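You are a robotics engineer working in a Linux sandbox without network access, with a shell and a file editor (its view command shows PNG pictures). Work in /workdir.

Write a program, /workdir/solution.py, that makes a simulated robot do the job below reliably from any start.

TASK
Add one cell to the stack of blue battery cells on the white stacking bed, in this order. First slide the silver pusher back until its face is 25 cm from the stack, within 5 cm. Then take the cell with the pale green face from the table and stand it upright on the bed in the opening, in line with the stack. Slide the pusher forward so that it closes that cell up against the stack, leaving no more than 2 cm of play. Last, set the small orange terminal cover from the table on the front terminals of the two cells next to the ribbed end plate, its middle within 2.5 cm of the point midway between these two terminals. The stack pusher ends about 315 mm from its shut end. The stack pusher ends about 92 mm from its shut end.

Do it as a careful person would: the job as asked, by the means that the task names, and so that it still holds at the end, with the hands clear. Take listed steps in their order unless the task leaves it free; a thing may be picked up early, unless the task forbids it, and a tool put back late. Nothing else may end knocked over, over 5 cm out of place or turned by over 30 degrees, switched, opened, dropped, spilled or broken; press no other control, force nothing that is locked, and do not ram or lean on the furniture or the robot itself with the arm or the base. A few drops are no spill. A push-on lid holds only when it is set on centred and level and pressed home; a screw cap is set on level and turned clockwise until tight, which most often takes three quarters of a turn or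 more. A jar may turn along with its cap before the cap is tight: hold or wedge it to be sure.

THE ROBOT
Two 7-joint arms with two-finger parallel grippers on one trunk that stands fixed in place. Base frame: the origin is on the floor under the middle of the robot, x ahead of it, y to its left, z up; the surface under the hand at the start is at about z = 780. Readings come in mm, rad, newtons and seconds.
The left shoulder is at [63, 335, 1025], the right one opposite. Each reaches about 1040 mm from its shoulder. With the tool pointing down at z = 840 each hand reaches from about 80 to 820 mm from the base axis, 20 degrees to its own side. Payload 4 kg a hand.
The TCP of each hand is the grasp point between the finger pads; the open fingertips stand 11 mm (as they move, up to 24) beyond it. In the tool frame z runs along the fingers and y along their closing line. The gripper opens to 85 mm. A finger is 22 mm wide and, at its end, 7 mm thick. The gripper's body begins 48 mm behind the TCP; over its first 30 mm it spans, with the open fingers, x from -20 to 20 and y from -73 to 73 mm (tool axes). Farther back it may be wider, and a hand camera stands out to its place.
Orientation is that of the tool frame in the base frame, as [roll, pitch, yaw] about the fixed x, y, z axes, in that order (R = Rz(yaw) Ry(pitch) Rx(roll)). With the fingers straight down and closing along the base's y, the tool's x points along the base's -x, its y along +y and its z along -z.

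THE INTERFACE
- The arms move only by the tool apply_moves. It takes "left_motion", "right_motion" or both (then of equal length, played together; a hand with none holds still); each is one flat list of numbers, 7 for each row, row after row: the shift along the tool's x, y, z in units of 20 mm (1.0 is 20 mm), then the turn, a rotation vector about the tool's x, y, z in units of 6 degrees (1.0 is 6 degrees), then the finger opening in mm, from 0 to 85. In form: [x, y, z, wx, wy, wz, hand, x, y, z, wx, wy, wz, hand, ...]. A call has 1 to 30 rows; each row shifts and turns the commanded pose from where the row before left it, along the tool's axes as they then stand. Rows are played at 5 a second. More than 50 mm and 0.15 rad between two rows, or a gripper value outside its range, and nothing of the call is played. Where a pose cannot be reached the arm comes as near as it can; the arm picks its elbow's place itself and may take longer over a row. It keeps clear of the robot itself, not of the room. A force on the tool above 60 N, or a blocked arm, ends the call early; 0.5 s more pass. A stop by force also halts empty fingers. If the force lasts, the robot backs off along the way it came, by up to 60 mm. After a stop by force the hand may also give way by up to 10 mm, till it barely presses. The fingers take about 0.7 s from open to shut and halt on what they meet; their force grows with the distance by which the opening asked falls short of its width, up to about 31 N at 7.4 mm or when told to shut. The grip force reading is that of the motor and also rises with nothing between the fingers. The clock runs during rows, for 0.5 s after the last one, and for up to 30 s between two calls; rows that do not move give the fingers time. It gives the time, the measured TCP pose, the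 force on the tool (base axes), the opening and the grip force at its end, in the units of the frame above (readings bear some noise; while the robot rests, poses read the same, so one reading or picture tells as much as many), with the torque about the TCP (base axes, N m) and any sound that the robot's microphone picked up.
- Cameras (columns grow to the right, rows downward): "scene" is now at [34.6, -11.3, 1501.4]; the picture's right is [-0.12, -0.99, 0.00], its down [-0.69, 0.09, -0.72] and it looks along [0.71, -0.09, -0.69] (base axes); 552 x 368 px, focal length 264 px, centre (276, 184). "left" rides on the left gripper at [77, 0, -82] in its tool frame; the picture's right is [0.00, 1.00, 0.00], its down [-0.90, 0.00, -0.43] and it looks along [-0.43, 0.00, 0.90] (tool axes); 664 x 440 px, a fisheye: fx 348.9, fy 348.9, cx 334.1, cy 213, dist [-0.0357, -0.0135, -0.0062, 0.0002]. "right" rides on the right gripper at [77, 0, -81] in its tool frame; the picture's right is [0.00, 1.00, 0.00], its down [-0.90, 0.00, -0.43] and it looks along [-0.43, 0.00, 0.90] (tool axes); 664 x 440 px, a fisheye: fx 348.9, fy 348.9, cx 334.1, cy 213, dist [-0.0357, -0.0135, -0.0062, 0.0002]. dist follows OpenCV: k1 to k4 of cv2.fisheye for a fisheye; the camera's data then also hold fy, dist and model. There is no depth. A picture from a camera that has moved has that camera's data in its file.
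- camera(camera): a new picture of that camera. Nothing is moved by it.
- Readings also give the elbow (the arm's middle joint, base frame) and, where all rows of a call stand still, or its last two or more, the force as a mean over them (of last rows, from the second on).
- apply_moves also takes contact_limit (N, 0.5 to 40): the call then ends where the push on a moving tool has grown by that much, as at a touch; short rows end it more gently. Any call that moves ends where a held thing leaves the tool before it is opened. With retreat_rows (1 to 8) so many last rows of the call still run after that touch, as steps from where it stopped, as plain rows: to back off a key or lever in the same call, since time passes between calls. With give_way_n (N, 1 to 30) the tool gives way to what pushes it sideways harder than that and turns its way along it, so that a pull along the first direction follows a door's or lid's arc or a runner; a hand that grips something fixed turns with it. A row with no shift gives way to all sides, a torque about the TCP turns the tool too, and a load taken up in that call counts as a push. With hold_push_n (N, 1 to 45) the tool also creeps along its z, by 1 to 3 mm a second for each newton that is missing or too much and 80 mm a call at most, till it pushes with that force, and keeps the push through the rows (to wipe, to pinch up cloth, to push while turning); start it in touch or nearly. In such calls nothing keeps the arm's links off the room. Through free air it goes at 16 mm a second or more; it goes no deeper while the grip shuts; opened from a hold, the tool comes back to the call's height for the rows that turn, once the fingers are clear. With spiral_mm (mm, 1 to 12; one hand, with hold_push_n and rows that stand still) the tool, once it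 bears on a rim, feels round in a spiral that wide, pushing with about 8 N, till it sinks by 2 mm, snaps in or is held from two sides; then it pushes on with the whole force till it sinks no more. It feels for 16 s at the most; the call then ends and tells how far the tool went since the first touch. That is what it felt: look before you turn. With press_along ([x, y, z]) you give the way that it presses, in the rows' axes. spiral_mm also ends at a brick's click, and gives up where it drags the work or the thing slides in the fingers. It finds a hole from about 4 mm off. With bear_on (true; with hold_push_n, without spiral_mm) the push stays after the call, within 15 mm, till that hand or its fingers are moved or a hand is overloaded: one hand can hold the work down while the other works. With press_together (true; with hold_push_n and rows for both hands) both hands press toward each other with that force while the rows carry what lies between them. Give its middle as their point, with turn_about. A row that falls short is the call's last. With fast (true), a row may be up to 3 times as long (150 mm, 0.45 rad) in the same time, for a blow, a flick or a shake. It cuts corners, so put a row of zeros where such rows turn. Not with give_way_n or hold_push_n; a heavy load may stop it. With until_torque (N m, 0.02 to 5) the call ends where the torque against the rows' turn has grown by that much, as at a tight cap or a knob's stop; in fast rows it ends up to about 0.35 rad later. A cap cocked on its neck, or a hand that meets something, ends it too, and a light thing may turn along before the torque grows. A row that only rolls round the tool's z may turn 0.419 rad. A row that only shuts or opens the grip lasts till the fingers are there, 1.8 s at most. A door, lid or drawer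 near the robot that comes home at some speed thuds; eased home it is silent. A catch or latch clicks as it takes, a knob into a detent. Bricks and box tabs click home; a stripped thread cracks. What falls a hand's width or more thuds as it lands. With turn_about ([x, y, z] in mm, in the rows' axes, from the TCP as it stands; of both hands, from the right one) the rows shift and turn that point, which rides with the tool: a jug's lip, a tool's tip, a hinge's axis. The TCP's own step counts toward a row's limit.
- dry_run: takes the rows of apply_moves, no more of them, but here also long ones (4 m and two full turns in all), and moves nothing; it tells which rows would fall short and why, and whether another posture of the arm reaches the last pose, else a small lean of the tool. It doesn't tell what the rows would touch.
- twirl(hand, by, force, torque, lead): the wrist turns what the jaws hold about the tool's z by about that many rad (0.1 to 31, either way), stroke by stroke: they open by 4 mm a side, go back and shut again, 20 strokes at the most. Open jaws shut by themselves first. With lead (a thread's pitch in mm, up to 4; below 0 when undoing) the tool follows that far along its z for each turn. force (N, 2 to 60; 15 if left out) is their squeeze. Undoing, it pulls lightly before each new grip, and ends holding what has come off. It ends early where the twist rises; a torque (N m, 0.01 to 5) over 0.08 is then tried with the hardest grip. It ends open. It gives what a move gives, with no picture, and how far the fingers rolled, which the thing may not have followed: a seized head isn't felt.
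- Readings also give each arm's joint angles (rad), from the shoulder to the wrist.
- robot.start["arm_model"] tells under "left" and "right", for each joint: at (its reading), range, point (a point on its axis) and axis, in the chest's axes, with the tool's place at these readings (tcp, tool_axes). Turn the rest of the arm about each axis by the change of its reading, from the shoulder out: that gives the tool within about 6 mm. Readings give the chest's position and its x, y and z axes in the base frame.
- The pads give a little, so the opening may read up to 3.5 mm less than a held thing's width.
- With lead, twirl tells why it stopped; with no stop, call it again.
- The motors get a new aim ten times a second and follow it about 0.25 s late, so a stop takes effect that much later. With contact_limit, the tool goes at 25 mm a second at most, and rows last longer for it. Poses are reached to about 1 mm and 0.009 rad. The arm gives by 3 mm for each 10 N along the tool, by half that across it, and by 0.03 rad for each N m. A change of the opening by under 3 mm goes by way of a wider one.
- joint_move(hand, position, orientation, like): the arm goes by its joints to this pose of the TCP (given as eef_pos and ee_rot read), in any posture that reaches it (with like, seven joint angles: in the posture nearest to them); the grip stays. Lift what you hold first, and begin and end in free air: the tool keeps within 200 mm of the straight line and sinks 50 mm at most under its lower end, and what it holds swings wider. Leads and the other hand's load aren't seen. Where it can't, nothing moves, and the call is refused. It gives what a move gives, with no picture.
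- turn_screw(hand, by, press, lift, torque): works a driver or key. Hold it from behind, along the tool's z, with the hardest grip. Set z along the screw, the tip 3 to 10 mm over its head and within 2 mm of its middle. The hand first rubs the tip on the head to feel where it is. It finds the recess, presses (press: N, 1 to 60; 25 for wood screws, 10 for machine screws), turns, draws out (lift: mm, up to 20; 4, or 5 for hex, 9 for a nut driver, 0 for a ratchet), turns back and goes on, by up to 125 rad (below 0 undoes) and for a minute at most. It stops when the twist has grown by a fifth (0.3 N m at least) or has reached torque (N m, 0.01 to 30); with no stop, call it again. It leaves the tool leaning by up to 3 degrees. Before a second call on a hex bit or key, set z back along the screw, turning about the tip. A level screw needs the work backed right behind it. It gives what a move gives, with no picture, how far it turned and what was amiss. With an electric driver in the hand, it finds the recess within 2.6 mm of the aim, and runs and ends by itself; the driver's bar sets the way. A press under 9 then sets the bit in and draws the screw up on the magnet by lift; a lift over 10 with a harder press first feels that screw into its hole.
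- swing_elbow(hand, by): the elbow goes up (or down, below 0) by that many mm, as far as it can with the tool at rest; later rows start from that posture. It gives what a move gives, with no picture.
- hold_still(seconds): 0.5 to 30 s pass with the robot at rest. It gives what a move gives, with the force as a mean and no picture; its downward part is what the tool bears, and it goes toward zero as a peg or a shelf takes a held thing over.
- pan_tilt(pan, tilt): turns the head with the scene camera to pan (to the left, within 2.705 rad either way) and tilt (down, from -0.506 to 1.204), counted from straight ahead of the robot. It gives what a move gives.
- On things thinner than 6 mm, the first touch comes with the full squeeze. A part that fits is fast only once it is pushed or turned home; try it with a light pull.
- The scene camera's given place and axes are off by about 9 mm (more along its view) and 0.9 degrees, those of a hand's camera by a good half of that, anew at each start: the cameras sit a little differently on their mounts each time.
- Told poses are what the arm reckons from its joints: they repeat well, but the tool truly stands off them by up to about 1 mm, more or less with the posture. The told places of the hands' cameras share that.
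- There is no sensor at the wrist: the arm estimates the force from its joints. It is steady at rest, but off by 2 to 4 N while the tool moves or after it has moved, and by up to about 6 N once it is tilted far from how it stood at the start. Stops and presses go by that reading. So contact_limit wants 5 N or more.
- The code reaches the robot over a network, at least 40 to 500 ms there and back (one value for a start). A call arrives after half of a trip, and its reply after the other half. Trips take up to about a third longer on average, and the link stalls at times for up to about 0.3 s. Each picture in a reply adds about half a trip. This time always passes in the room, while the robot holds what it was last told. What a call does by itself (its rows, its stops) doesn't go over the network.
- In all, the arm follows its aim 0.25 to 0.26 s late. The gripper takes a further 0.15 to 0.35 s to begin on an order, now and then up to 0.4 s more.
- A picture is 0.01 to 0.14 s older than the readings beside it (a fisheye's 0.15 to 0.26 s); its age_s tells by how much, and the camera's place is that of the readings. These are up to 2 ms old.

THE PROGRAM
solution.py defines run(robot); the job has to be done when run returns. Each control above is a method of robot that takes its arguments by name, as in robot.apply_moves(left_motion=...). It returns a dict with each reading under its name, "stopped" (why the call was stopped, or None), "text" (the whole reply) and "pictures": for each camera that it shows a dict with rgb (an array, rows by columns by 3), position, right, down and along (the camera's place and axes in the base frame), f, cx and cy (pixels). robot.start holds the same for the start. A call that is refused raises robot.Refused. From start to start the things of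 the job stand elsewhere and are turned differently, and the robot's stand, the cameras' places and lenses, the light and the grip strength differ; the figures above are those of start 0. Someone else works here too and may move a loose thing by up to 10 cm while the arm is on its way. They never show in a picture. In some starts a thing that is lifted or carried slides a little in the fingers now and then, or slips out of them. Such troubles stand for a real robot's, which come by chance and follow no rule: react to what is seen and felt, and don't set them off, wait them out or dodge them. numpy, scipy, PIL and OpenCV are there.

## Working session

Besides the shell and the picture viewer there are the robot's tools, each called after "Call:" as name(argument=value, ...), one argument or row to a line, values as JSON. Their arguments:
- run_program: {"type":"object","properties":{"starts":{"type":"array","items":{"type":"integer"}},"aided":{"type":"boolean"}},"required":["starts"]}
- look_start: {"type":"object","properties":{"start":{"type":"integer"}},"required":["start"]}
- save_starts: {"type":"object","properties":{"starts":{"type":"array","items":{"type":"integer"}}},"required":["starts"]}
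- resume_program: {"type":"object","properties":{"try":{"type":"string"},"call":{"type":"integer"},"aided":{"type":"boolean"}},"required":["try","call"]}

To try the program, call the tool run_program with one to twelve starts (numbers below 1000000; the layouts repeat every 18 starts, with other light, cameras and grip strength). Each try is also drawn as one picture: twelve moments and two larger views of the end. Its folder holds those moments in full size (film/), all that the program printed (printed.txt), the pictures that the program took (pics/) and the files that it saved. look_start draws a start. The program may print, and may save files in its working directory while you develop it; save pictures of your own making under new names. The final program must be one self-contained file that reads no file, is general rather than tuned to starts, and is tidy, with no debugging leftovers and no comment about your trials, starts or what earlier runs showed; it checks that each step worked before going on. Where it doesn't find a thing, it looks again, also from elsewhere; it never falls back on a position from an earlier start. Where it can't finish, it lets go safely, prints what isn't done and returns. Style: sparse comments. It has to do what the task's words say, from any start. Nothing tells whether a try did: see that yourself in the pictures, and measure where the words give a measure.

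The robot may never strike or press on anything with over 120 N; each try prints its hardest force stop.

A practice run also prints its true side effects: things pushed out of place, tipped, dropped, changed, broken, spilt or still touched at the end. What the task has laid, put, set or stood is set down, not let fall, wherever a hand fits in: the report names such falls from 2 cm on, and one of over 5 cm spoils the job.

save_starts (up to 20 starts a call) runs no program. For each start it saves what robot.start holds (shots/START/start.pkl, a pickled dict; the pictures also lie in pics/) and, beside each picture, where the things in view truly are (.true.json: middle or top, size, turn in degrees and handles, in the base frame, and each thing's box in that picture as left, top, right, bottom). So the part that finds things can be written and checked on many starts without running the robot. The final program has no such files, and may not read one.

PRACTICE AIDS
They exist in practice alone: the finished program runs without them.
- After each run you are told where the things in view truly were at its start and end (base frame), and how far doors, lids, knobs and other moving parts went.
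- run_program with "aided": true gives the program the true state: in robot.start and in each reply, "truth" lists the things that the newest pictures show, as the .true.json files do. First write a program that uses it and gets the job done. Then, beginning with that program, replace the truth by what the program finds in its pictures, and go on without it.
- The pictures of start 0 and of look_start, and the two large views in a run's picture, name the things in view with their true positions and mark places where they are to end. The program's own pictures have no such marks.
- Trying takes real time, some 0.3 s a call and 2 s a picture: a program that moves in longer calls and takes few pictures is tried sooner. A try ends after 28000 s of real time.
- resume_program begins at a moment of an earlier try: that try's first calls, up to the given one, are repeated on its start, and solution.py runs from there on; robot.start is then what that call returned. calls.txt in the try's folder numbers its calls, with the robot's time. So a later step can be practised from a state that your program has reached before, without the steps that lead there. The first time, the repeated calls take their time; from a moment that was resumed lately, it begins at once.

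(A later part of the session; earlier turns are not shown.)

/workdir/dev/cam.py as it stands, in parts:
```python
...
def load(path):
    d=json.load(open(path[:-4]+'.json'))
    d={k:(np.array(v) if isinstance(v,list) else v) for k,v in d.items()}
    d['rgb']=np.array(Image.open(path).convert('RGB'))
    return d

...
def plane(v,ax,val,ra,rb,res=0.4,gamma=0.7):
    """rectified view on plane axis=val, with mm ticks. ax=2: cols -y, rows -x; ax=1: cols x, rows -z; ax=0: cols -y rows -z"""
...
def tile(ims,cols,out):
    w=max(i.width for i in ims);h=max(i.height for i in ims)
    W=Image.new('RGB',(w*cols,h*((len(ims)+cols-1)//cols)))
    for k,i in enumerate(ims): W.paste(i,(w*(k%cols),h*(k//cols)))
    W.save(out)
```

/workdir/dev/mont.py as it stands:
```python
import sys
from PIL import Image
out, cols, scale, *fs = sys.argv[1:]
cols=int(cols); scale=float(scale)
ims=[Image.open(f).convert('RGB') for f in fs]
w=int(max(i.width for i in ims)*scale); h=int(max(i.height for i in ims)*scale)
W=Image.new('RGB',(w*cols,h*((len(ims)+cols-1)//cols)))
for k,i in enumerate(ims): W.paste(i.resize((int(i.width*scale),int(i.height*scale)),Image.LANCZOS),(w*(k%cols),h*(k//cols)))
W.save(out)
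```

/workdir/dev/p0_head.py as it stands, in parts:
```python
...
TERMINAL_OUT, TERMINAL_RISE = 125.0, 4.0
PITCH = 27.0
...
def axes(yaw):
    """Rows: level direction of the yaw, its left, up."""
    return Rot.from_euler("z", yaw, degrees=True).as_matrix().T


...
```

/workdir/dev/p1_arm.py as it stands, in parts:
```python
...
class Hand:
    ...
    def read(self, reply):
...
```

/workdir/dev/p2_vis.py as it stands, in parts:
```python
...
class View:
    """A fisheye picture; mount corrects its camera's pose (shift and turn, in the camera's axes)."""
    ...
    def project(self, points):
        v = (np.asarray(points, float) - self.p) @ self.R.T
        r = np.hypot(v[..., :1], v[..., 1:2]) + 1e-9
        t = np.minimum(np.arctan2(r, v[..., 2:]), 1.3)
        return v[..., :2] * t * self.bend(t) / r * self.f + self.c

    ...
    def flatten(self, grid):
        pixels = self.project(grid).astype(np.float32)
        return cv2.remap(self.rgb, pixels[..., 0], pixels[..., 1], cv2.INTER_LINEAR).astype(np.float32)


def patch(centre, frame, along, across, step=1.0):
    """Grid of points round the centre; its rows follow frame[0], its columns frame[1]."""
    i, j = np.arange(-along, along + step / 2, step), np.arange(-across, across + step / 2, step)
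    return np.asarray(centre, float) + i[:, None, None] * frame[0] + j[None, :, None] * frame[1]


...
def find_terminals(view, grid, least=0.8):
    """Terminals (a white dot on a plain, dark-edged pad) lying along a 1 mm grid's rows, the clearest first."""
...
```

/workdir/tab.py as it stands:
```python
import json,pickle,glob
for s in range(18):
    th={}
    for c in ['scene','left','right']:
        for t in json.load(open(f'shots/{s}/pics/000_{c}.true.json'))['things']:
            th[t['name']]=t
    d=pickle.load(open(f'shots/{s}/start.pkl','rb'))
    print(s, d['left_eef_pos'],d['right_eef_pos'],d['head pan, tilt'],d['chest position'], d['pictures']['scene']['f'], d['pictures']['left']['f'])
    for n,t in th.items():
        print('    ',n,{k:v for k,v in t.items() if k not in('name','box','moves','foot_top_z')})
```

```bash
cd /workdir && ls runs/008_start1 runs/008_start1/pics && grep -v truth runs/008_start16/printed.txt | cut -c1-170 | head -60; python dev/mont.py pics/a.png 3 0.8 runs/008_start1/pics/*_right.png
```

```text
runs/008_start1:
calls.txt
film
film.png
pics
printed.txt
solution.py

runs/008_start1/pics:
000_left.json
000_left.png
000_right.json
000_right.png
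000_scene.json
000_scene.png
006_right.json
006_right.png
009_right.json
009_right.png
013_right.json
013_right.png
015_right.json
015_right.png
019_right.json
019_right.png
023_right.json
023_right.png
027_right.json
027_right.png
030_right.json
030_right.png
034_right.json
034_right.png
037_right.json
037_right.png
   . left 0.0 [ 332.8  175.8 1180.1] off [0. 0. 0.] F [0. 0. 0.] w 85.0 [ 0.5  0.  -0.   1.4  0.   1.7  2.6] 
   . right 0.0 [ 445.7 -113.5 1117.1] off [0. 0. 0.] F [0. 0. 0.] w 85.0 [ 0.2  0.3 -0.5  1.2  0.1  1.6  2.5] 
   . left 7.6 [ 400.  430. 1170.] off [0. 0. 0.] F [ 0.7 -0.7  0.5] w 85.0 [ 0.2 -0.2  0.5  1.7 -0.   1.2  0.3] 
   . right 17.9 [ 661.8 -149.5 1188.1] off [0.  0.5 0.1] F [ 0.8 -1.2 -0.9] w 85.0 [ 0.5  0.2  0.   1.5  0.6  0.7 -0.8] 
   . right 18.6 [ 661.8 -149.5 1188. ] off [ 0.   0.5 -0. ] F [ 0.3 -1.1 -0.9] w 85.0 [ 0.5  0.2  0.   1.5  0.6  0.7 -0.8] 
   . right 20.6 [ 812.5 -130.1 1134. ] off [ 0.4 -0.1  0.4] F [ 0.2 -0.5 -0.3] w 85.0 [ 0.4  0.6 -0.   1.1  0.5  0.7 -0.6] 
[ 812. -130. 1134.] True
   . right 21.4 [ 812.4 -130.3 1133.8] off [ 0.3 -0.3  0.2] F [-0.5 -0.7  0.1] w 85.0 [ 0.4  0.6 -0.   1.1  0.5  0.7 -0.6] 
   . right 26.8 [ 844.1 -226.8 1123. ] off [ 0.4  0.1 -0.2] F [-0.1 -1.8 -0.9] w 85.0 [-0.4  1.  -0.9  0.7  0.   1.   0.9] 
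[ 844. -227. 1123.] True
   . right 27.6 [ 844.1 -226.8 1123.1] off [ 0.4  0.1 -0.1] F [-0.1 -1.6 -1.3] w 85.0 [-0.4  1.  -0.9  0.7  0.   1.   0.9] 
[ 796.  -29. 1132.] False
   . right 28.5 [ 844.1 -226.8 1123.2] off [0.4 0.1 0. ] F [ 0.1 -1.7 -1.4] w 85.0 [-0.4  1.  -0.9  0.7  0.   1.   0.9] 
[ 806. -130. 1136.] False
   . right 29.5 [ 844.1 -226.8 1123.1] off [ 0.4  0.1 -0.1] F [-0.3 -1.7 -1.4] w 85.0 [-0.4  1.  -0.9  0.7  0.   1.   0.9] 
   . right 34.9 [ 666.5 -130.4 1090. ] off [-0.3 -0.4 -0.2] F [ 0.8 -1.4 -2.1] w 85.0 [ 1.1  0.5  0.7  2.1 -0.6 -0.6  0.1] 
[ 667. -130. 1090.] True
   . right 35.7 [ 666.7 -130.1 1089.8] off [-0.1 -0.1 -0.4] F [ 1.5 -1.3 -1.7] w 85.0 [ 1.1  0.5  0.7  2.1 -0.6 -0.6  0.1] 
   . right 40.8 [ 740.    19.2 1104.8] off [-0.2 -0.8 -0.5] F [ 0.8 -0.3 -1.5] w 85.0 [ 0.6  0.7  0.   1.   0.6  0.9 -0.9] 
[ 740.   20. 1105.] True
   . right 41.6 [ 740.1   19.8 1105.5] off [-0.1 -0.2  0.2] F [ 0.9 -1.  -0.7] w 85.0 [ 0.6  0.7  0.   1.   0.6  0.9 -0.9] 
   . right 43.4 [ 739.9   90.4 1105.1] off [-0.3  0.4 -0.2] F [ 0.9 -1.1 -1.3] w 85.0 [ 0.8  0.8  0.1  0.7  0.5  1.  -0.9] 
[ 740.   90. 1105.] True
   . right 44.1 [ 740.    90.  1105.4] off [-0.2  0.   0.1] F [ 0.9 -1.3 -2. ] w 85.0 [ 0.8  0.8  0.1  0.7  0.5  1.  -0.9] 
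   . right 47.3 [ 338.4   26.9 1227.1] off [-0.5  0.1  0.3] F [ 1.3 -1.  -0.8] w 85.0 [ 1.1  0.  -0.2  1.5  0.5  1.3 -0.9] 
[ 339.   27. 1227.] True
   . right 48.0 [ 338.7   27.  1226.9] off [-0.2  0.2  0.1] F [ 1.4 -0.8 -0.7] w 85.0 [ 1.1  0.  -0.2  1.5  0.5  1.3 -0.9] 
   . right 50.4 [ 331.3 -150.3 1189.1] off [-0.1 -0.3  0.3] F [ 1.8 -0.1 -0.8] w 85.0 [ 0.5 -0.3 -0.3  1.7  0.3  1.3 -0.9] 
[ 331. -150. 1189.] True
   . right 51.1 [ 331.6 -150.  1189.1] off [0.2 0.  0.3] F [ 1.9 -0.9 -0.4] w 85.0 [ 0.5 -0.3 -0.3  1.7  0.3  1.3 -0.9] 
```

View /workdir/pics/a.png

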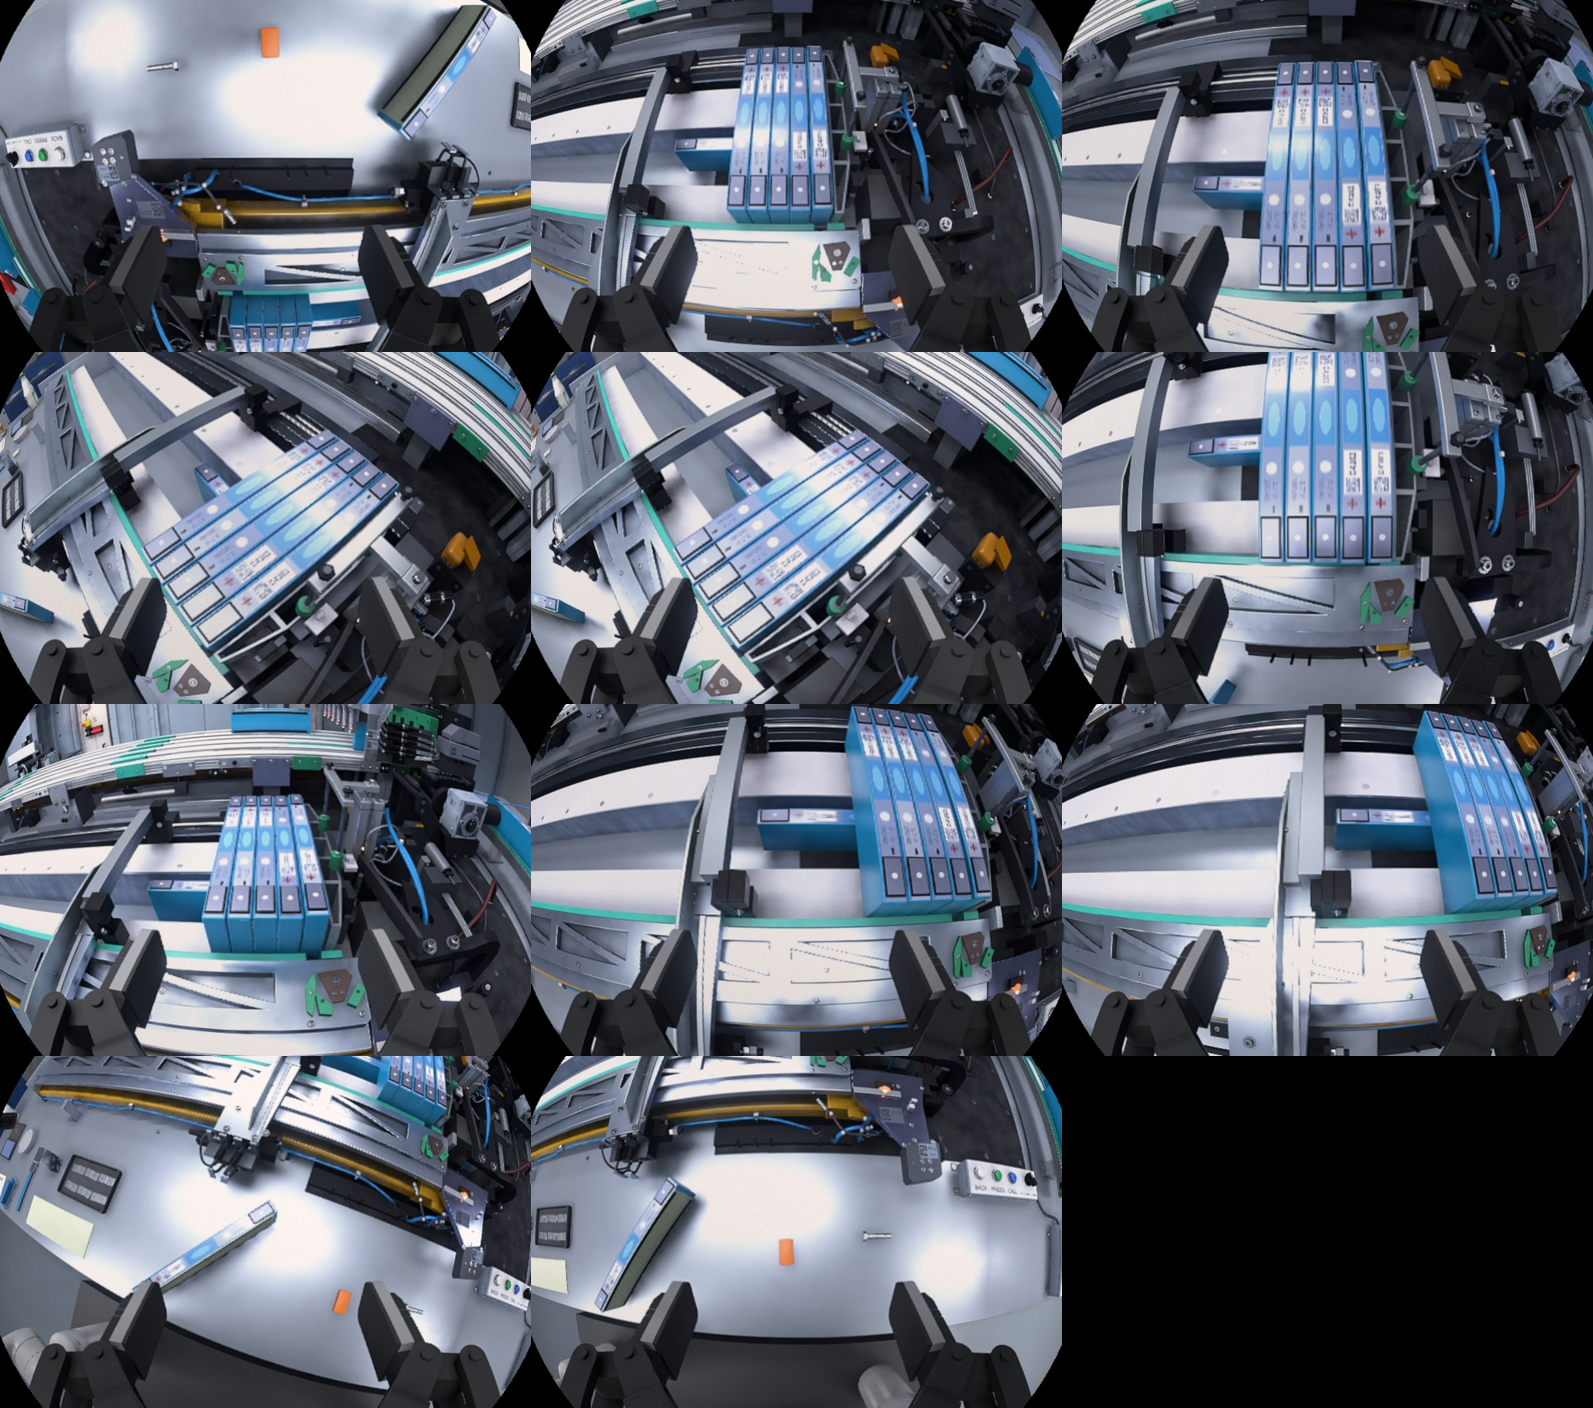

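```bash
cd /workdir && for s in 1 5 8; do grep -E "True|False|refus" runs/008_start$s/printed.txt | grep -v truth | tr '\n' ' '; echo; done; python tab.py | head -40; cat runs/008_start1/pics/009_right.json
```

```text
[ 762. -130. 1134.] True [ 794. -227. 1123.] True [ 746.  -29. 1132.] False [ 756. -130. 1136.] True [ 617. -130. 1090.] True [ 690.   20. 1105.] True [ 690.   90. 1105.] True [ 339.   27. 1227.] True [ 331. -150. 1189.] True 
[ 762. -230. 1134.] True [ 794. -327. 1123.] True [ 746. -129. 1132.] True [ 756. -230. 1136.] True [ 617. -230. 1090.] True [ 690.  -80. 1105.] True [ 690.  -10. 1105.] True [ 339.   27. 1227.] True [ 331. -150. 1189.] True 
[ 762. -180. 1134.] True [ 794. -277. 1123.] True [ 746.  -79. 1132.] False [ 756. -180. 1136.] True [ 617. -180. 1090.] True [ 690.  -30. 1105.] True [ 690.   40. 1105.] True [ 339.   27. 1227.] True [ 331. -150. 1189.] True 
0 [351.7, 132.8, 1208.5] [338.2, -164.3, 1174.3] [-0.124, 0.768] [0.1, 0.2, 1024.9] 263.8 348.9
     stack pusher {'centre': [738.0, 81.0, 899.0], 'handles': [[680.0, 89.0, 952.0]], 'axis': [0.0, -1.0, 0.0], 'now': -80.0, 'shut_open': [90.0, -500.0]}
     green-faced battery cell {'centre': [414.0, 89.0, 827.0], 'size': [300.0, 26.0, 95.0], 'yaw': 109.0, 'tilt': 0}
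     stacking bed {'centre': [891.0, 307.0, 872.0], 'size': [1206.0, 283.0, 4.0], 'yaw': -90.0, 'tilt': 0}
     terminal cover {'centre': [431.0, -199.0, 786.0], 'size': [47.0, 26.0, 12.0], 'yaw': 94.0, 'tilt': 0}
     first two front terminals {'top': [776.0, -221.0, 973.0], 'size': [56.0, 40.0], 'yaw': -90.0}
     bolt {'centre': [452.0, -350.0, 789.0], 'size': [58.0, 20.0, 17.0], 'yaw': -90.0, 'tilt': 0}
1 [392.1, 240.7, 1117.2] [437.9, -139.9, 1137.4] [0.11, 1.007] [0.1, -0.1, 1024.8] 210.4 348.9
     stack pusher {'centre': [738.0, 131.0, 899.0], 'handles': [[680.0, 138.0, 952.0]], 'axis': [0.0, -1.0, 0.0], 'now': -80.0, 'shut_open': [90.0, -500.0]}
     green-faced battery cell {'centre': [353.0, 149.0, 827.0], 'size': [300.0, 26.0, 95.0], 'yaw': -37.0, 'tilt': 0}
     stacking bed {'centre': [891.0, 357.0, 872.0], 'size': [1206.0, 283.0, 4.0], 'yaw': -90.0, 'tilt': 0}
     terminal cover {'centre': [355.0, -131.0, 786.0], 'size': [47.0, 26.0, 12.0], 'yaw': 2.0, 'tilt': 0}
     first two front terminals {'top': [776.0, -171.0, 973.0], 'size': [56.0, 40.0], 'yaw': -90.0}
     bolt {'centre': [383.0, -300.0, 789.0], 'size': [58.0, 20.0, 17.0], 'yaw': -90.0, 'tilt': 0}
     busbar {'centre': [423.0, 519.0, 787.0], 'size': [52.0, 20.0, 5.0], 'yaw': -94.0, 'tilt': 0}
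     busbar tray {'centre': [400.0, 520.0, 790.0], 'size': [190.0, 110.0, 20.0], 'yaw': -90.0, 'tilt': 0}
2 [328.9, 181.7, 1191.2] [445.1, -115.8, 1116.4] [0.206, 0.901] [0.0, 0.1, 1024.8] 254.9 348.9
     stack pusher {'centre': [738.0, 131.0, 899.0], 'handles': [[680.0, 138.0, 952.0]], 'axis': [0.0, -1.0, 0.0], 'now': -80.0, 'shut_open': [90.0, -500.0]}
     green-faced battery cell {'centre': [338.0, 142.0, 827.0], 'size': [300.0, 26.0, 95.0], 'yaw': 111.0, 'tilt': 0}
     stacking bed {'centre': [891.0, 357.0, 872.0], 'size': [1206.0, 283.0, 4.0], 'yaw': -90.0, 'tilt': 0}
     terminal cover {'centre': [374.0, -167.0, 786.0], 'size': [47.0, 26.0, 12.0], 'yaw': 146.0, 'tilt': 0}
     first two front terminals {'top': [776.0, -171.0, 973.0], 'size': [56.0, 40.0], 'yaw': -90.0}
     bolt {'centre': [400.0, -300.0, 789.0], 'size': [58.0, 20.0, 17.0], 'yaw': -90.0, 'tilt': 0}
3 [353.1, 129.6, 1180.4] [437.6, -140.5, 1117.3] [0.22, 0.88] [-0.0, -0.1, 1024.6] 218.7 348.9
     stack pusher {'centre': [738.0, 81.0, 899.0], 'handles': [[680.0, 89.0, 952.0]], 'axis': [0.0, -1.0, 0.0], 'now': -80.0, 'shut_open': [90.0, -500.0]}
     green-faced battery cell {'centre': [429.0, 116.0, 827.0], 'size': [300.0, 26.0, 95.0], 'yaw': -44.0, 'tilt': 0}
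     stacking bed {'centre': [891.0, 307.0, 872.0], 'size': [1206.0, 283.0, 4.0], 'yaw': -90.0, 'tilt': 0}
     terminal cover {'centre': [412.0, -185.0, 786.0], 'size': [47.0, 26.0, 12.0], 'yaw': 137.0, 'tilt': 0}
     first two front terminals {'top': [776.0, -221.0, 973.0], 'size': [56.0, 40.0], 'yaw': -90.0}
     bolt {'centre': [408.0, -350.0, 789.0], 'size': [58.0, 20.0, 17.0], 'yaw': -90.0, 'tilt': 0}
4 [346.7, 146.1, 1199.1] [338.8, -165.0, 1195.9] [0.105, 0.986] [-0.1, 0.1, 1024.7] 246.1 348.9
     stack pusher {'centre': [738.0, 31.0, 899.0], 'handles': [[680.0, 38.0, 952.0]], 'axis': [0.0, -1.0, 0.0], 'now': -80.0, 'shut_open': [90.0, -500.0]}
     green-faced battery cell {'centre': [329.0, 30.0, 827.0], 'size': [300.0, 26.0, 95.0], 'yaw': 111.0, 'tilt': 0}
     stacking bed {'centre': [891.0, 257.0, 872.0], 'size': [1206.0, 283.0, 4.0], 'yaw': -90.0, 'tilt': 0}
     terminal cover {'centre': [324.0, -237.0, 786.0], 'size': [47.0, 26.0, 12.0], 'yaw': 91.0, 'tilt': 0}
     first two front terminals {'top': [776.0, -271.0, 973.0], 'size': [56.0, 40.0], 'yaw': -90.0}
5 [436.3, 146.0, 1143.6] [333.9, -172.8, 1174.9] [-0.07, 1.031] [0.0, -0.1, 1024.9] 209.5 348.9
     stack pusher {'centre': [738.0, 31.0, 899.0], 'handles': [[680.0, 38.0, 952.0]], 'axis': [0.0, -1.0, 0.0], 'now': -80.0, 'shut_open': [90.0, -500.0]}
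     green-faced battery cell {'centre': [348.0, 60.0, 827.0], 'size': [300.0, 26.0, 95.0], 'yaw': -40.0, 'tilt': 0}
     stacking bed {'centre': [891.0, 257.0, 872.0], 'size': [1206.0, 283.0, 4.0], 'yaw': -90.0, 'tilt': 0}
{"position": [749.1, -129.0, 1244.4], "right": [-0.0034, -1.0, 0.0028], "down": [-0.9067, 0.0019, -0.4217], "along": [0.4216, -0.004, -0.9067], "f": 348.9, "cx": 334.1, "cy": 213.0, "fy": 348.9, "dist": [-0.0357, -0.0135, -0.0062, 0.0002], "model": "fisheye", "age_s": 0.215}
```

```bash
cd /workdir && python dev/mont.py pics/a.png 4 0.7 $(ls runs/008_start5/pics/*_right.png | tail -10 | sed -n '1,3p;5,8p;9p') $(ls runs/008_start16/pics/*_right.png | tail -10 | sed -n '1,3p;6,10p')
```

```text
(no output)
```

View /workdir/pics/a.png

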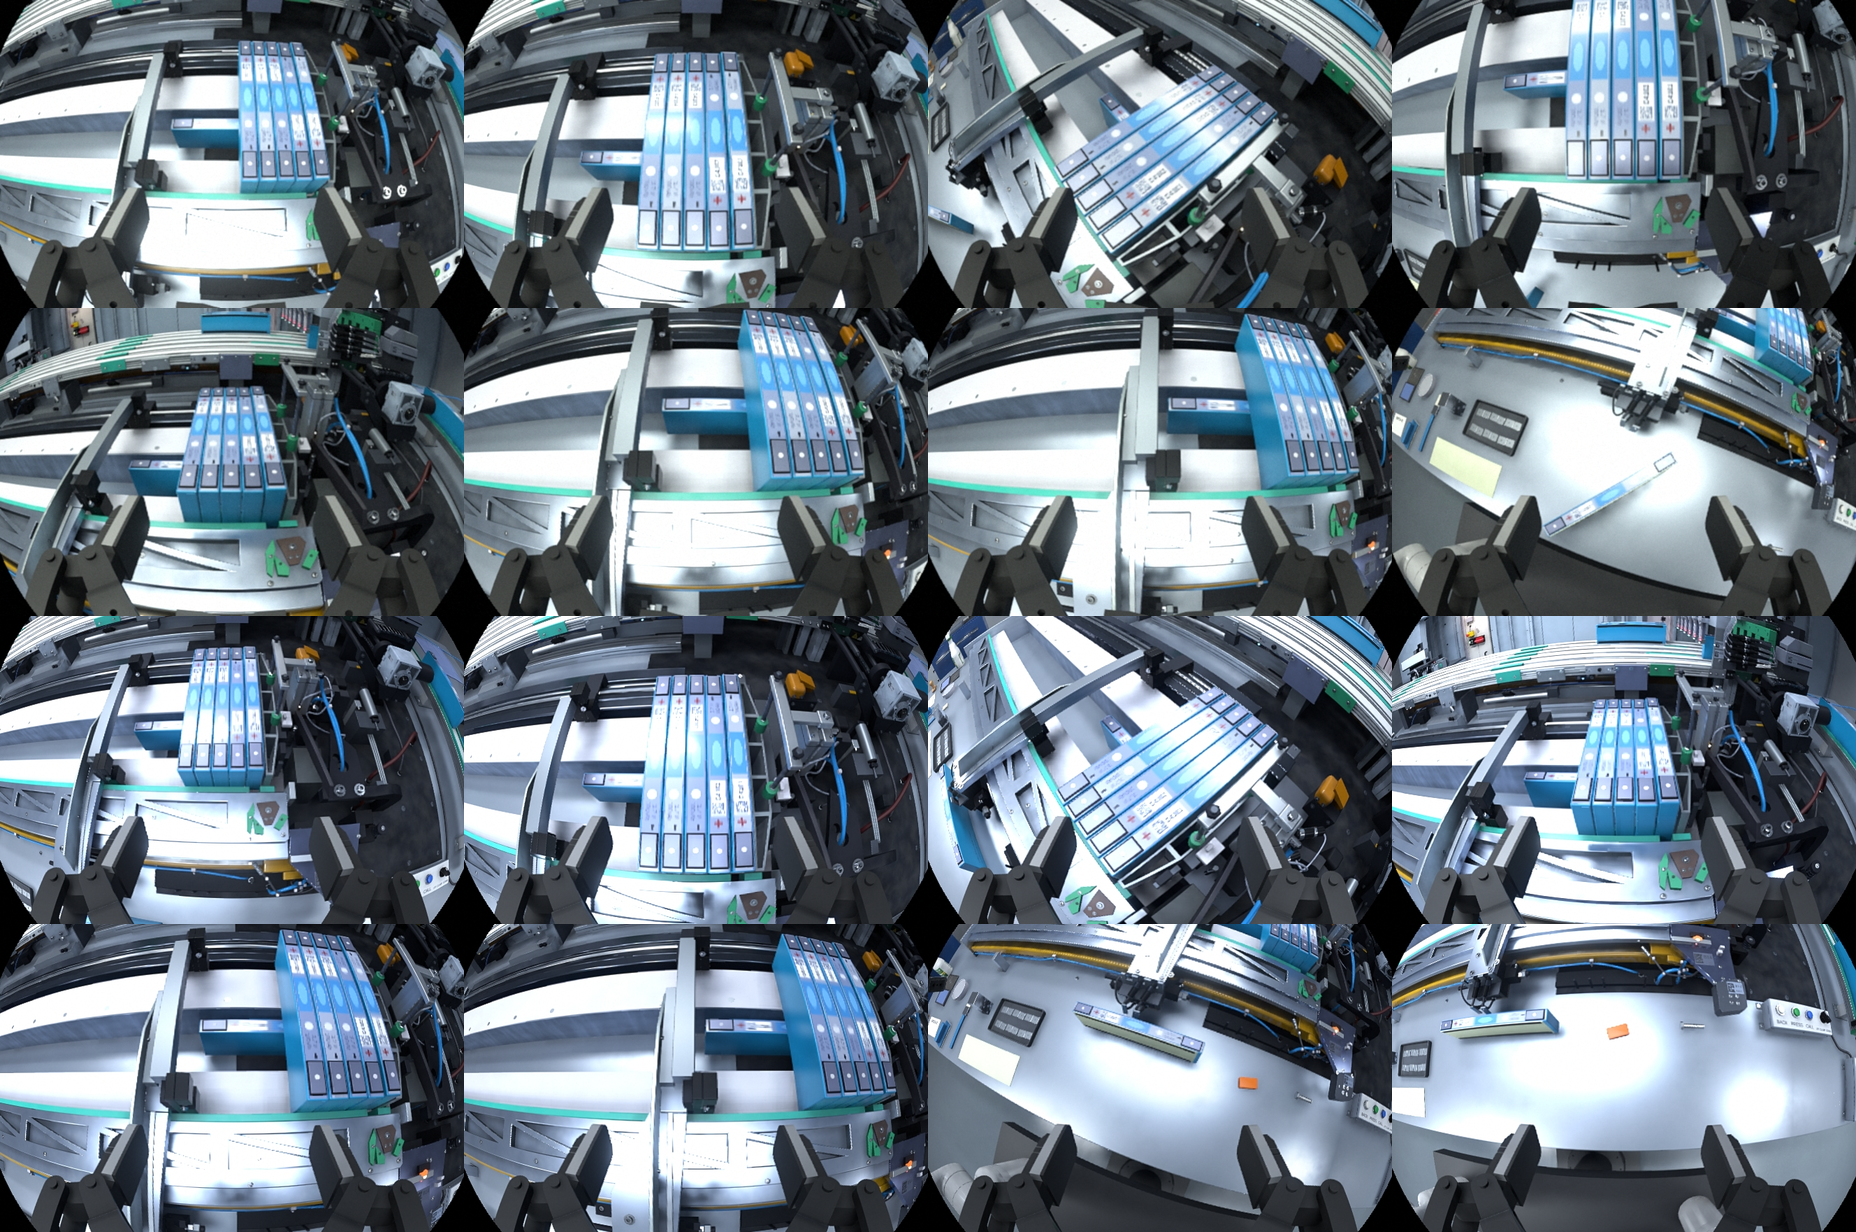

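```bash
cd /workdir && cat > dev/p3_station.py <<'EOF'

# ---------------------------------------------------------------- the stack and its pusher

def stack_pattern(points, slack):
    """The points that lie most like a stack's terminals: their indices, and their places on that lattice."""
    best = np.zeros(0, int), np.zeros((0, 2)), 0.0
    for yaw in np.arange(-30, 30.1, 1.0):
        for front in points:
            flat = (points - front) @ axes(yaw)[:2].T
            place = np.c_[np.where(flat[:, 0] > TERMINAL_OUT, 2 * TERMINAL_OUT, 0), np.round(flat[:, 1] / PITCH) * PITCH]
            fit = 1 - (np.linalg.norm(flat - place, axis=1) / slack) ** 2
            if fit[fit > 0].sum() > best[2]:
                best = np.flatnonzero(fit > 0), place[fit > 0], fit[fit > 0].sum()
    return best[:2]


def adjust(sightings, marks, mount):
    """The camera's mount and the marks' places that best explain the sightings (picture, mark numbers, pixels)."""
    def misses(x):
        points = x[6:].reshape(-1, 3)
        seen = [(View(pic, x[:6]).project(points[which]) - pixels).ravel() / 0.5 for pic, which, pixels in sightings]
        return np.concatenate(seen + [x[:3] / 3, x[3:6] / 0.6, (points - marks).ravel() / 50])

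    x = least_squares(misses, np.r_[mount, marks.ravel()], loss="soft_l1", x_scale="jac", max_nfev=40).x
    return x[6:].reshape(-1, 3), x[:6]


class Station:
    """Axes of the stack: u along the cells, v toward the pusher, w up, from the top middle of the last cell."""

    def __init__(self, terminals, places):
        spread = terminals - terminals.mean(0)
        nominal = places - places.mean(0)
        self.yaw = np.degrees(np.angle(np.sum((spread[:, :2] @ [1, 1j]) * (nominal @ [1, -1j]))))
        self.frame = axes(self.yaw)
        flat = terminals @ self.frame.T
        rows = np.unique(places[:, 1])
        across = np.array([flat[places[:, 1] == row, 1].mean() for row in rows])
        along = np.median(flat[:, 0] - places[:, 0]) + TERMINAL_OUT
        self.origin = np.array([along, across[-1], np.median(flat[:, 2])]) @ self.frame
        self.cells = across - across[-1]
        self.first_top = flat[places[:, 1] == rows[0], 2].mean() - self.origin[2]

    def at(self, u, v, w):
        return self.origin + np.array([u, v, w]) @ self.frame

    def of(self, point):
        return (point - self.origin) @ self.frame.T


def pusher_face(view, station):
    """v of the pusher's black front pad against the white bed, or None."""
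    grid = patch(station.at(PAD_U, 250, PAD_TOP), station.frame, 8, 230)
    v = station.of(grid[0])[:, 1]
    grid[:, v > station.of(view.p)[1], 2] += BED + 4 - PAD_TOP
    grey = np.median(view.flatten(grid).mean(2), axis=0)
    contrast = [np.median(grey[i - 8:i]) / (grey[i + 1:i + 20].max() + 10) for i in range(8, len(v) - 20)]
    i = int(np.argmax(contrast)) + 8
    if max(contrast) < 1.5 or grey[i + 1:i + 20].min() < 1:
        return None
    fall = np.maximum(-np.diff(grey[i - 5:i + 4]), 0) ** 2
    return fall @ (v[i - 5:i + 3] + 0.5) / fall.sum()
EOF
cat > dev/u1.py <<'EOF'
import glob, json, time
from cam import load
src=''.join(open(f).read() for f in ['p0_head.py','p1_arm.py','p2_vis.py','p3_station.py'])
exec(src)
PAD_U,PAD_TOP,BED=-129,-5,-99
np.set_printoptions(precision=2,suppress=True,linewidth=200)
import pickle
for s in (1,5,8,16):
    pics=[load(f) for f in sorted(glob.glob(f'../runs/008_start{s}/pics/*_right.png'))[1:]]
    t0=time.time()
    mount=np.zeros(6)
    v=View(pics[0],mount)
    d=find_terminals(v,patch([880,-150,973],axes(0),230,250))
    idx,pl=stack_pattern(d,6)
    print(s,len(d),len(idx))
    marks=d[idx]
    sight=[(pics[0],np.arange(len(idx)),v.project(marks))]
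    st=Station(marks,pl)
    for k in (1,5,6,2,3,4):
        v=View(pics[k],mount)
        d=find_terminals(v,patch(st.at(0,-50,0),st.frame,160,130))
        d=d[np.abs(np.abs(st.of(d)[:,0])-125)<15]
        which=[];
        dist=[]
        for p in d:
            e=np.linalg.norm((marks-p)[:,:2],axis=1)
            dist.append(e.min())
            if e.min()>12: marks=np.vstack([marks,p]); which.append(len(marks)-1)
            else: which.append(e.argmin())
        sight.append((pics[k],np.array(which,int),v.project(d)))
        marks,mount=adjust(sight,marks,mount)
        idx,pl=stack_pattern(marks,4)
        st=Station(marks[idx],pl)
        print('  ',k,len(d),'maxd %.1f'%max(dist),len(marks),len(idx),mount,st.origin,round(st.yaw,2),st.cells,round(st.first_top,1))
    print('  rms',[round(float(np.sqrt(np.mean((View(p,mount).project(marks[w])-px)**2))),2) for p,w,px in sight],time.time()-t0)
    print('  face',[ (lambda f: f and round(f,1))(pusher_face(View(p,mount),st)) for p in pics])
    pickle.dump((mount,marks[idx],pl),open(f'cal{s}.pkl','wb'))
EOF
cd dev && python u1.py; cd ..; python - <<'EOF'
import pickle,glob,json,numpy as np
for s in range(18):
    T={}
    for f in glob.glob(f'/workdir/shots/{s}/pics/*.true.json'):
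        d=json.load(open(f))
        for t in (d if isinstance(d,list) else d.get('things',d)): T[t['name']]=t
    c=T['green-faced battery cell'];k=T['terminal cover'];b=T['stacking bed']['centre']
    print(s,'st',b[0]-891,b[1]-307,'cell',c['centre'],c['yaw'],'farx',round(c['centre'][0]+150*abs(np.cos(np.radians(c['yaw'])))),'cover',k['centre'][:2],k['yaw'])
EOF
```

```text
1 13 10
   1 9 maxd 1.8 10 10 [-0.08 -0.04  0.07  0.1  -0.29 -0.19] [898.67 -72.67 973.82] -0.05 [-108.91  -81.06  -54.43  -27.42    0.  ] 3.6
   5 10 maxd 7.9 10 10 [-0.02 -0.38  4.41  0.19 -0.32 -0.19] [900.59 -72.98 968.74] -0.03 [-109.07  -81.1   -54.32  -27.23    0.  ] 3.3
   6 10 maxd 4.8 10 10 [ 0.07 -0.14  5.36  0.11 -0.32 -0.11] [900.34 -73.24 968.85] 0.04 [-108.68  -80.81  -54.1   -27.07    0.  ] 3.5
   2 6 maxd 2.1 10 10 [ 1.62 -1.03  5.17  0.11 -0.34 -0.12] [901.09 -74.89 969.4 ] 0.02 [-108.74  -80.86  -54.14  -27.08    0.  ] 3.5
   3 6 maxd 3.1 10 10 [ 1.63 -0.96  5.19  0.1  -0.34 -0.12] [901.06 -74.9  969.38] 0.03 [-108.75  -80.87  -54.15  -27.08    0.  ] 3.5
   4 1 maxd 0.7 10 10 [ 1.65 -0.85  5.32  0.1  -0.34 -0.11] [901.05 -74.91 969.25] 0.03 [-108.75  -80.86  -54.14  -27.08    0.  ] 3.4
  rms [0.08, 0.09, 0.1, 0.08, 0.07, 0.07, 0.14] 0.5207557678222656
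  face [np.float64(148.3), np.float64(81.7), None, np.float64(152.6), np.float64(149.2), np.float64(88.7), None, np.float64(142.6), None, None]
5 12 10
   1 7 maxd 1.2 10 10 [-0.05 -0.02 -0.06  0.11 -0.13 -0.21] [ 904.77 -172.85  972.19] -0.11 [-109.24  -81.09  -54.01  -27.      0.  ] 0.7
   5 8 maxd 4.4 10 10 [-0.05  1.5  -1.05  0.44 -0.24  0.08] [ 901.96 -173.35  969.23] 0.14 [-109.31  -81.33  -54.38  -27.2     0.  ] 2.9
   6 10 maxd 4.6 10 10 [-0.03  1.45  0.72  0.37 -0.37  0.1 ] [ 902.06 -174.29  969.36] 0.1 [-108.85  -80.86  -54.16  -27.1     0.  ] 3.2
   2 6 maxd 3.4 10 10 [-0.06  2.27  0.7   0.3  -0.34  0.08] [ 901.5  -174.13  969.28] 0.1 [-108.83  -80.89  -54.12  -27.07    0.  ] 3.1
   3 10 maxd 3.4 10 10 [ 0.8   2.36  0.46  0.26 -0.27  0.09] [ 901.58 -174.48  969.46] 0.14 [-108.85  -80.93  -54.14  -27.1     0.  ] 3.1
0 st 0.0 0.0 cell [414.0, 89.0, 827.0] 109.0 farx 463 cover [431.0, -199.0] 94.0
1 st 0.0 50.0 cell [353.0, 149.0, 827.0] -37.0 farx 473 cover [355.0, -131.0] 2.0
2 st 0.0 50.0 cell [338.0, 142.0, 827.0] 111.0 farx 392 cover [374.0, -167.0] 146.0
3 st 0.0 0.0 cell [429.0, 116.0, 827.0] -44.0 farx 537 cover [412.0, -185.0] 137.0
4 st 0.0 -50.0 cell [329.0, 30.0, 827.0] 111.0 farx 383 cover [324.0, -237.0] 91.0
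5 st 0.0 -50.0 cell [348.0, 60.0, 827.0] -40.0 farx 463 cover [372.0, -265.0] 136.0
6 st 0.0 50.0 cell [374.0, 127.0, 827.0] 115.0 farx 437 cover [379.0, -157.0] -2.0
7 st 0.0 0.0 cell [446.0, 100.0, 827.0] -90.0 farx 446 cover [417.0, -181.0] -99.0
8 st 0.0 0.0 cell [341.0, 91.0, 827.0] 164.0 farx 485 cover [342.0, -201.0] 23.0
9 st 0.0 0.0 cell [389.0, 108.0, 827.0] -53.0 farx 479 cover [400.0, -202.0] -140.0
10 st 0.0 -50.0 cell [446.0, 31.0, 827.0] 132.0 farx 546 cover [427.0, -255.0] -97.0
11 st 0.0 0.0 cell [383.0, 111.0, 827.0] 149.0 farx 512 cover [368.0, -200.0] 0.0
12 st 0.0 -50.0 cell [394.0, 62.0, 827.0] -28.0 farx 526 cover [424.0, -239.0] -88.0
13 st 0.0 0.0 cell [349.0, 118.0, 827.0] -104.0 farx 385 cover [340.0, -210.0] -51.0
14 st 0.0 50.0 cell [402.0, 150.0, 827.0] -90.0 farx 402 cover [373.0, -134.0] 84.0
15 st 0.0 0.0 cell [441.0, 100.0, 827.0] -90.0 farx 441 cover [429.0, -199.0] -151.0
16 st 50.0 50.0 cell [514.0, 150.0, 827.0] -90.0 farx 514 cover [499.0, -134.0] -75.0
17 st 0.0 50.0 cell [387.0, 169.0, 827.0] 46.0 farx 491 cover [375.0, -170.0] 17.0Traceback (most recent call last):
  File "/workdir/dev/u1.py", line 34, in <module>
    print('  ',k,len(d),'maxd %.1f'%max(dist),len(marks),len(idx),mount,st.origin,round(st.yaw,2),st.cells,round(st.first_top,1))
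                                    ~~~^^^^^^
ValueError: max() iterable argument is empty
```

```bash
cd /workdir/dev && sed -i "s/'maxd %.1f'%max(dist)/'maxd %.1f'%max(dist+[0])/; s/(lambda f: f and round(f,1))/(lambda f: f and round(float(f),1))/" u1.py && python u1.py | grep -v "^   [15623] " ; python t5.py | grep -A4 -E "^(right|left)"; cat > u2.py <<'EOF'
exec(open('u1.py').read().split('for s in')[0])
from cam import plane,tile
ims=[]
for s in (1,16):
    pics=[load(f) for f in sorted(glob.glob(f'../runs/008_start{s}/pics/*_right.png'))[1:]]
    mount,marks,pl=pickle.load(open(f'cal{s}.pkl','rb'));st=Station(marks,pl)
    o=st.origin
    for k in (0,5,6,7):
        v=View(pics[k],mount); print(st.of(v.p))
        ims.append(plane(v,2,o[2]-1,(o[1]+230,o[1]+50),(o[0]-60,o[0]-190),0.4,0.6))
tile(ims,4,'../pics/a.png')
EOF
python u2.py
```

```text
1 13 10
   4 1 maxd 0.7 10 10 [ 1.65 -0.85  5.32  0.1  -0.34 -0.11] [901.05 -74.91 969.25] 0.03 [-108.75  -80.86  -54.14  -27.08    0.  ] 3.4
  rms [0.08, 0.09, 0.1, 0.08, 0.07, 0.07, 0.14] 0.4884800910949707
  face [148.3, 81.7, None, 152.6, 149.2, 88.7, None, 142.6, None, None]
5 12 10
   4 0 maxd 0.0 10 10 [ 0.8   2.36  0.46  0.25 -0.27  0.09] [ 901.58 -174.48  969.46] 0.14 [-108.85  -80.93  -54.14  -27.1     0.  ] 3.1
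  rms [0.21, 0.1, 0.15, 0.12, 0.18, 0.1, nan] 0.5586483478546143
  face [None, 81.0, 153.5, None, 149.9, 77.9, None, 142.5, None, None]
8 11 10
   4 0 maxd 0.0 10 10 [2.79 0.66 2.87 0.18 0.78 0.26] [ 900.3  -126.74  968.08] 0.06 [-108.42  -80.71  -54.04  -27.12    0.  ] 3.1
  rms [0.18, 0.1, 0.29, 0.07, 0.09, 0.1, nan] 0.4985072612762451
  face [146.8, 82.8, 150.5, 150.3, 149.2, 81.1, None, 143.1, None, None]
16 11 5
   4 5 maxd 3.3 6 5 [ 3.04 -3.36 -0.81 -0.39  0.34 -0.02] [1198.61  -73.34  970.02] 0.62 [-108.64  -80.9   -53.96  -27.06    0.  ] 3.4
  rms [0.09, 0.1, 0.1, 0.07, 0.06, 0.07, 0.05] 0.37917399406433105
  face [208.8, 212.1, 237.8, 237.4, 237.8, 223.1, None, 24.8, None, None]
right [-5.47 -4.82 10.19 -2.02 -1.5  -0.1 ] [ 2.61  3.18  2.47  0.6   0.64  0.22 44.14 20.43 13.15] rms px 0.3363229712323119
[[ 778.49  778.85  779.01  778.81  775.   1027.54 1028.03 1028.46 1027.2  1027.2 ]
 [-122.32 -149.59 -177.08 -204.77 -235.   -121.4  -148.38 -175.07 -201.28 -228.31]
 [ 976.3   976.49  976.78  976.8   974.    976.1   976.32  976.56  977.38  981.96]]
029_left (778 -141 0.94) (778 -170 0.88) (779 -199 0.86) (1039 -143 0.85)
--
left [-1.1  -1.28  3.6  -0.36  0.12 -0.19] [2.27 1.9  3.46 0.48 0.41 0.47 1.05 3.66 5.35] rms px 0.05670088580284639
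[[ 775.31  775.5   775.79  774.93  774.67 1024.17 1026.8  1026.79 1025.84 1025.95]
 [-122.52 -148.87 -175.19 -201.78 -236.99 -126.99 -156.65 -183.58 -210.92 -238.47]
 [ 978.33  978.65  978.95  978.92  976.85  977.89  975.67  976.06  975.93  980.05]]
[-249.18  -75.32  325.39]
[-338.15  -56.42  212.37]
[-211.08   93.51  243.23]
[-211.35  163.3   243.23]
[-549.82  -72.59  330.94]
[-591.15  -53.05  217.87]
[-459.24   95.42  248.68]
[-458.99  165.22  249.18]
numpy/_core/fromnumeric.py:3860: RuntimeWarning: Mean of empty slice.
  return _methods._mean(a, axis=axis, dtype=dtype,
numpy/_core/_methods.py:144: RuntimeWarning: invalid value encountered in scalar divide
  ret = ret.dtype.type(ret / rcount)
```

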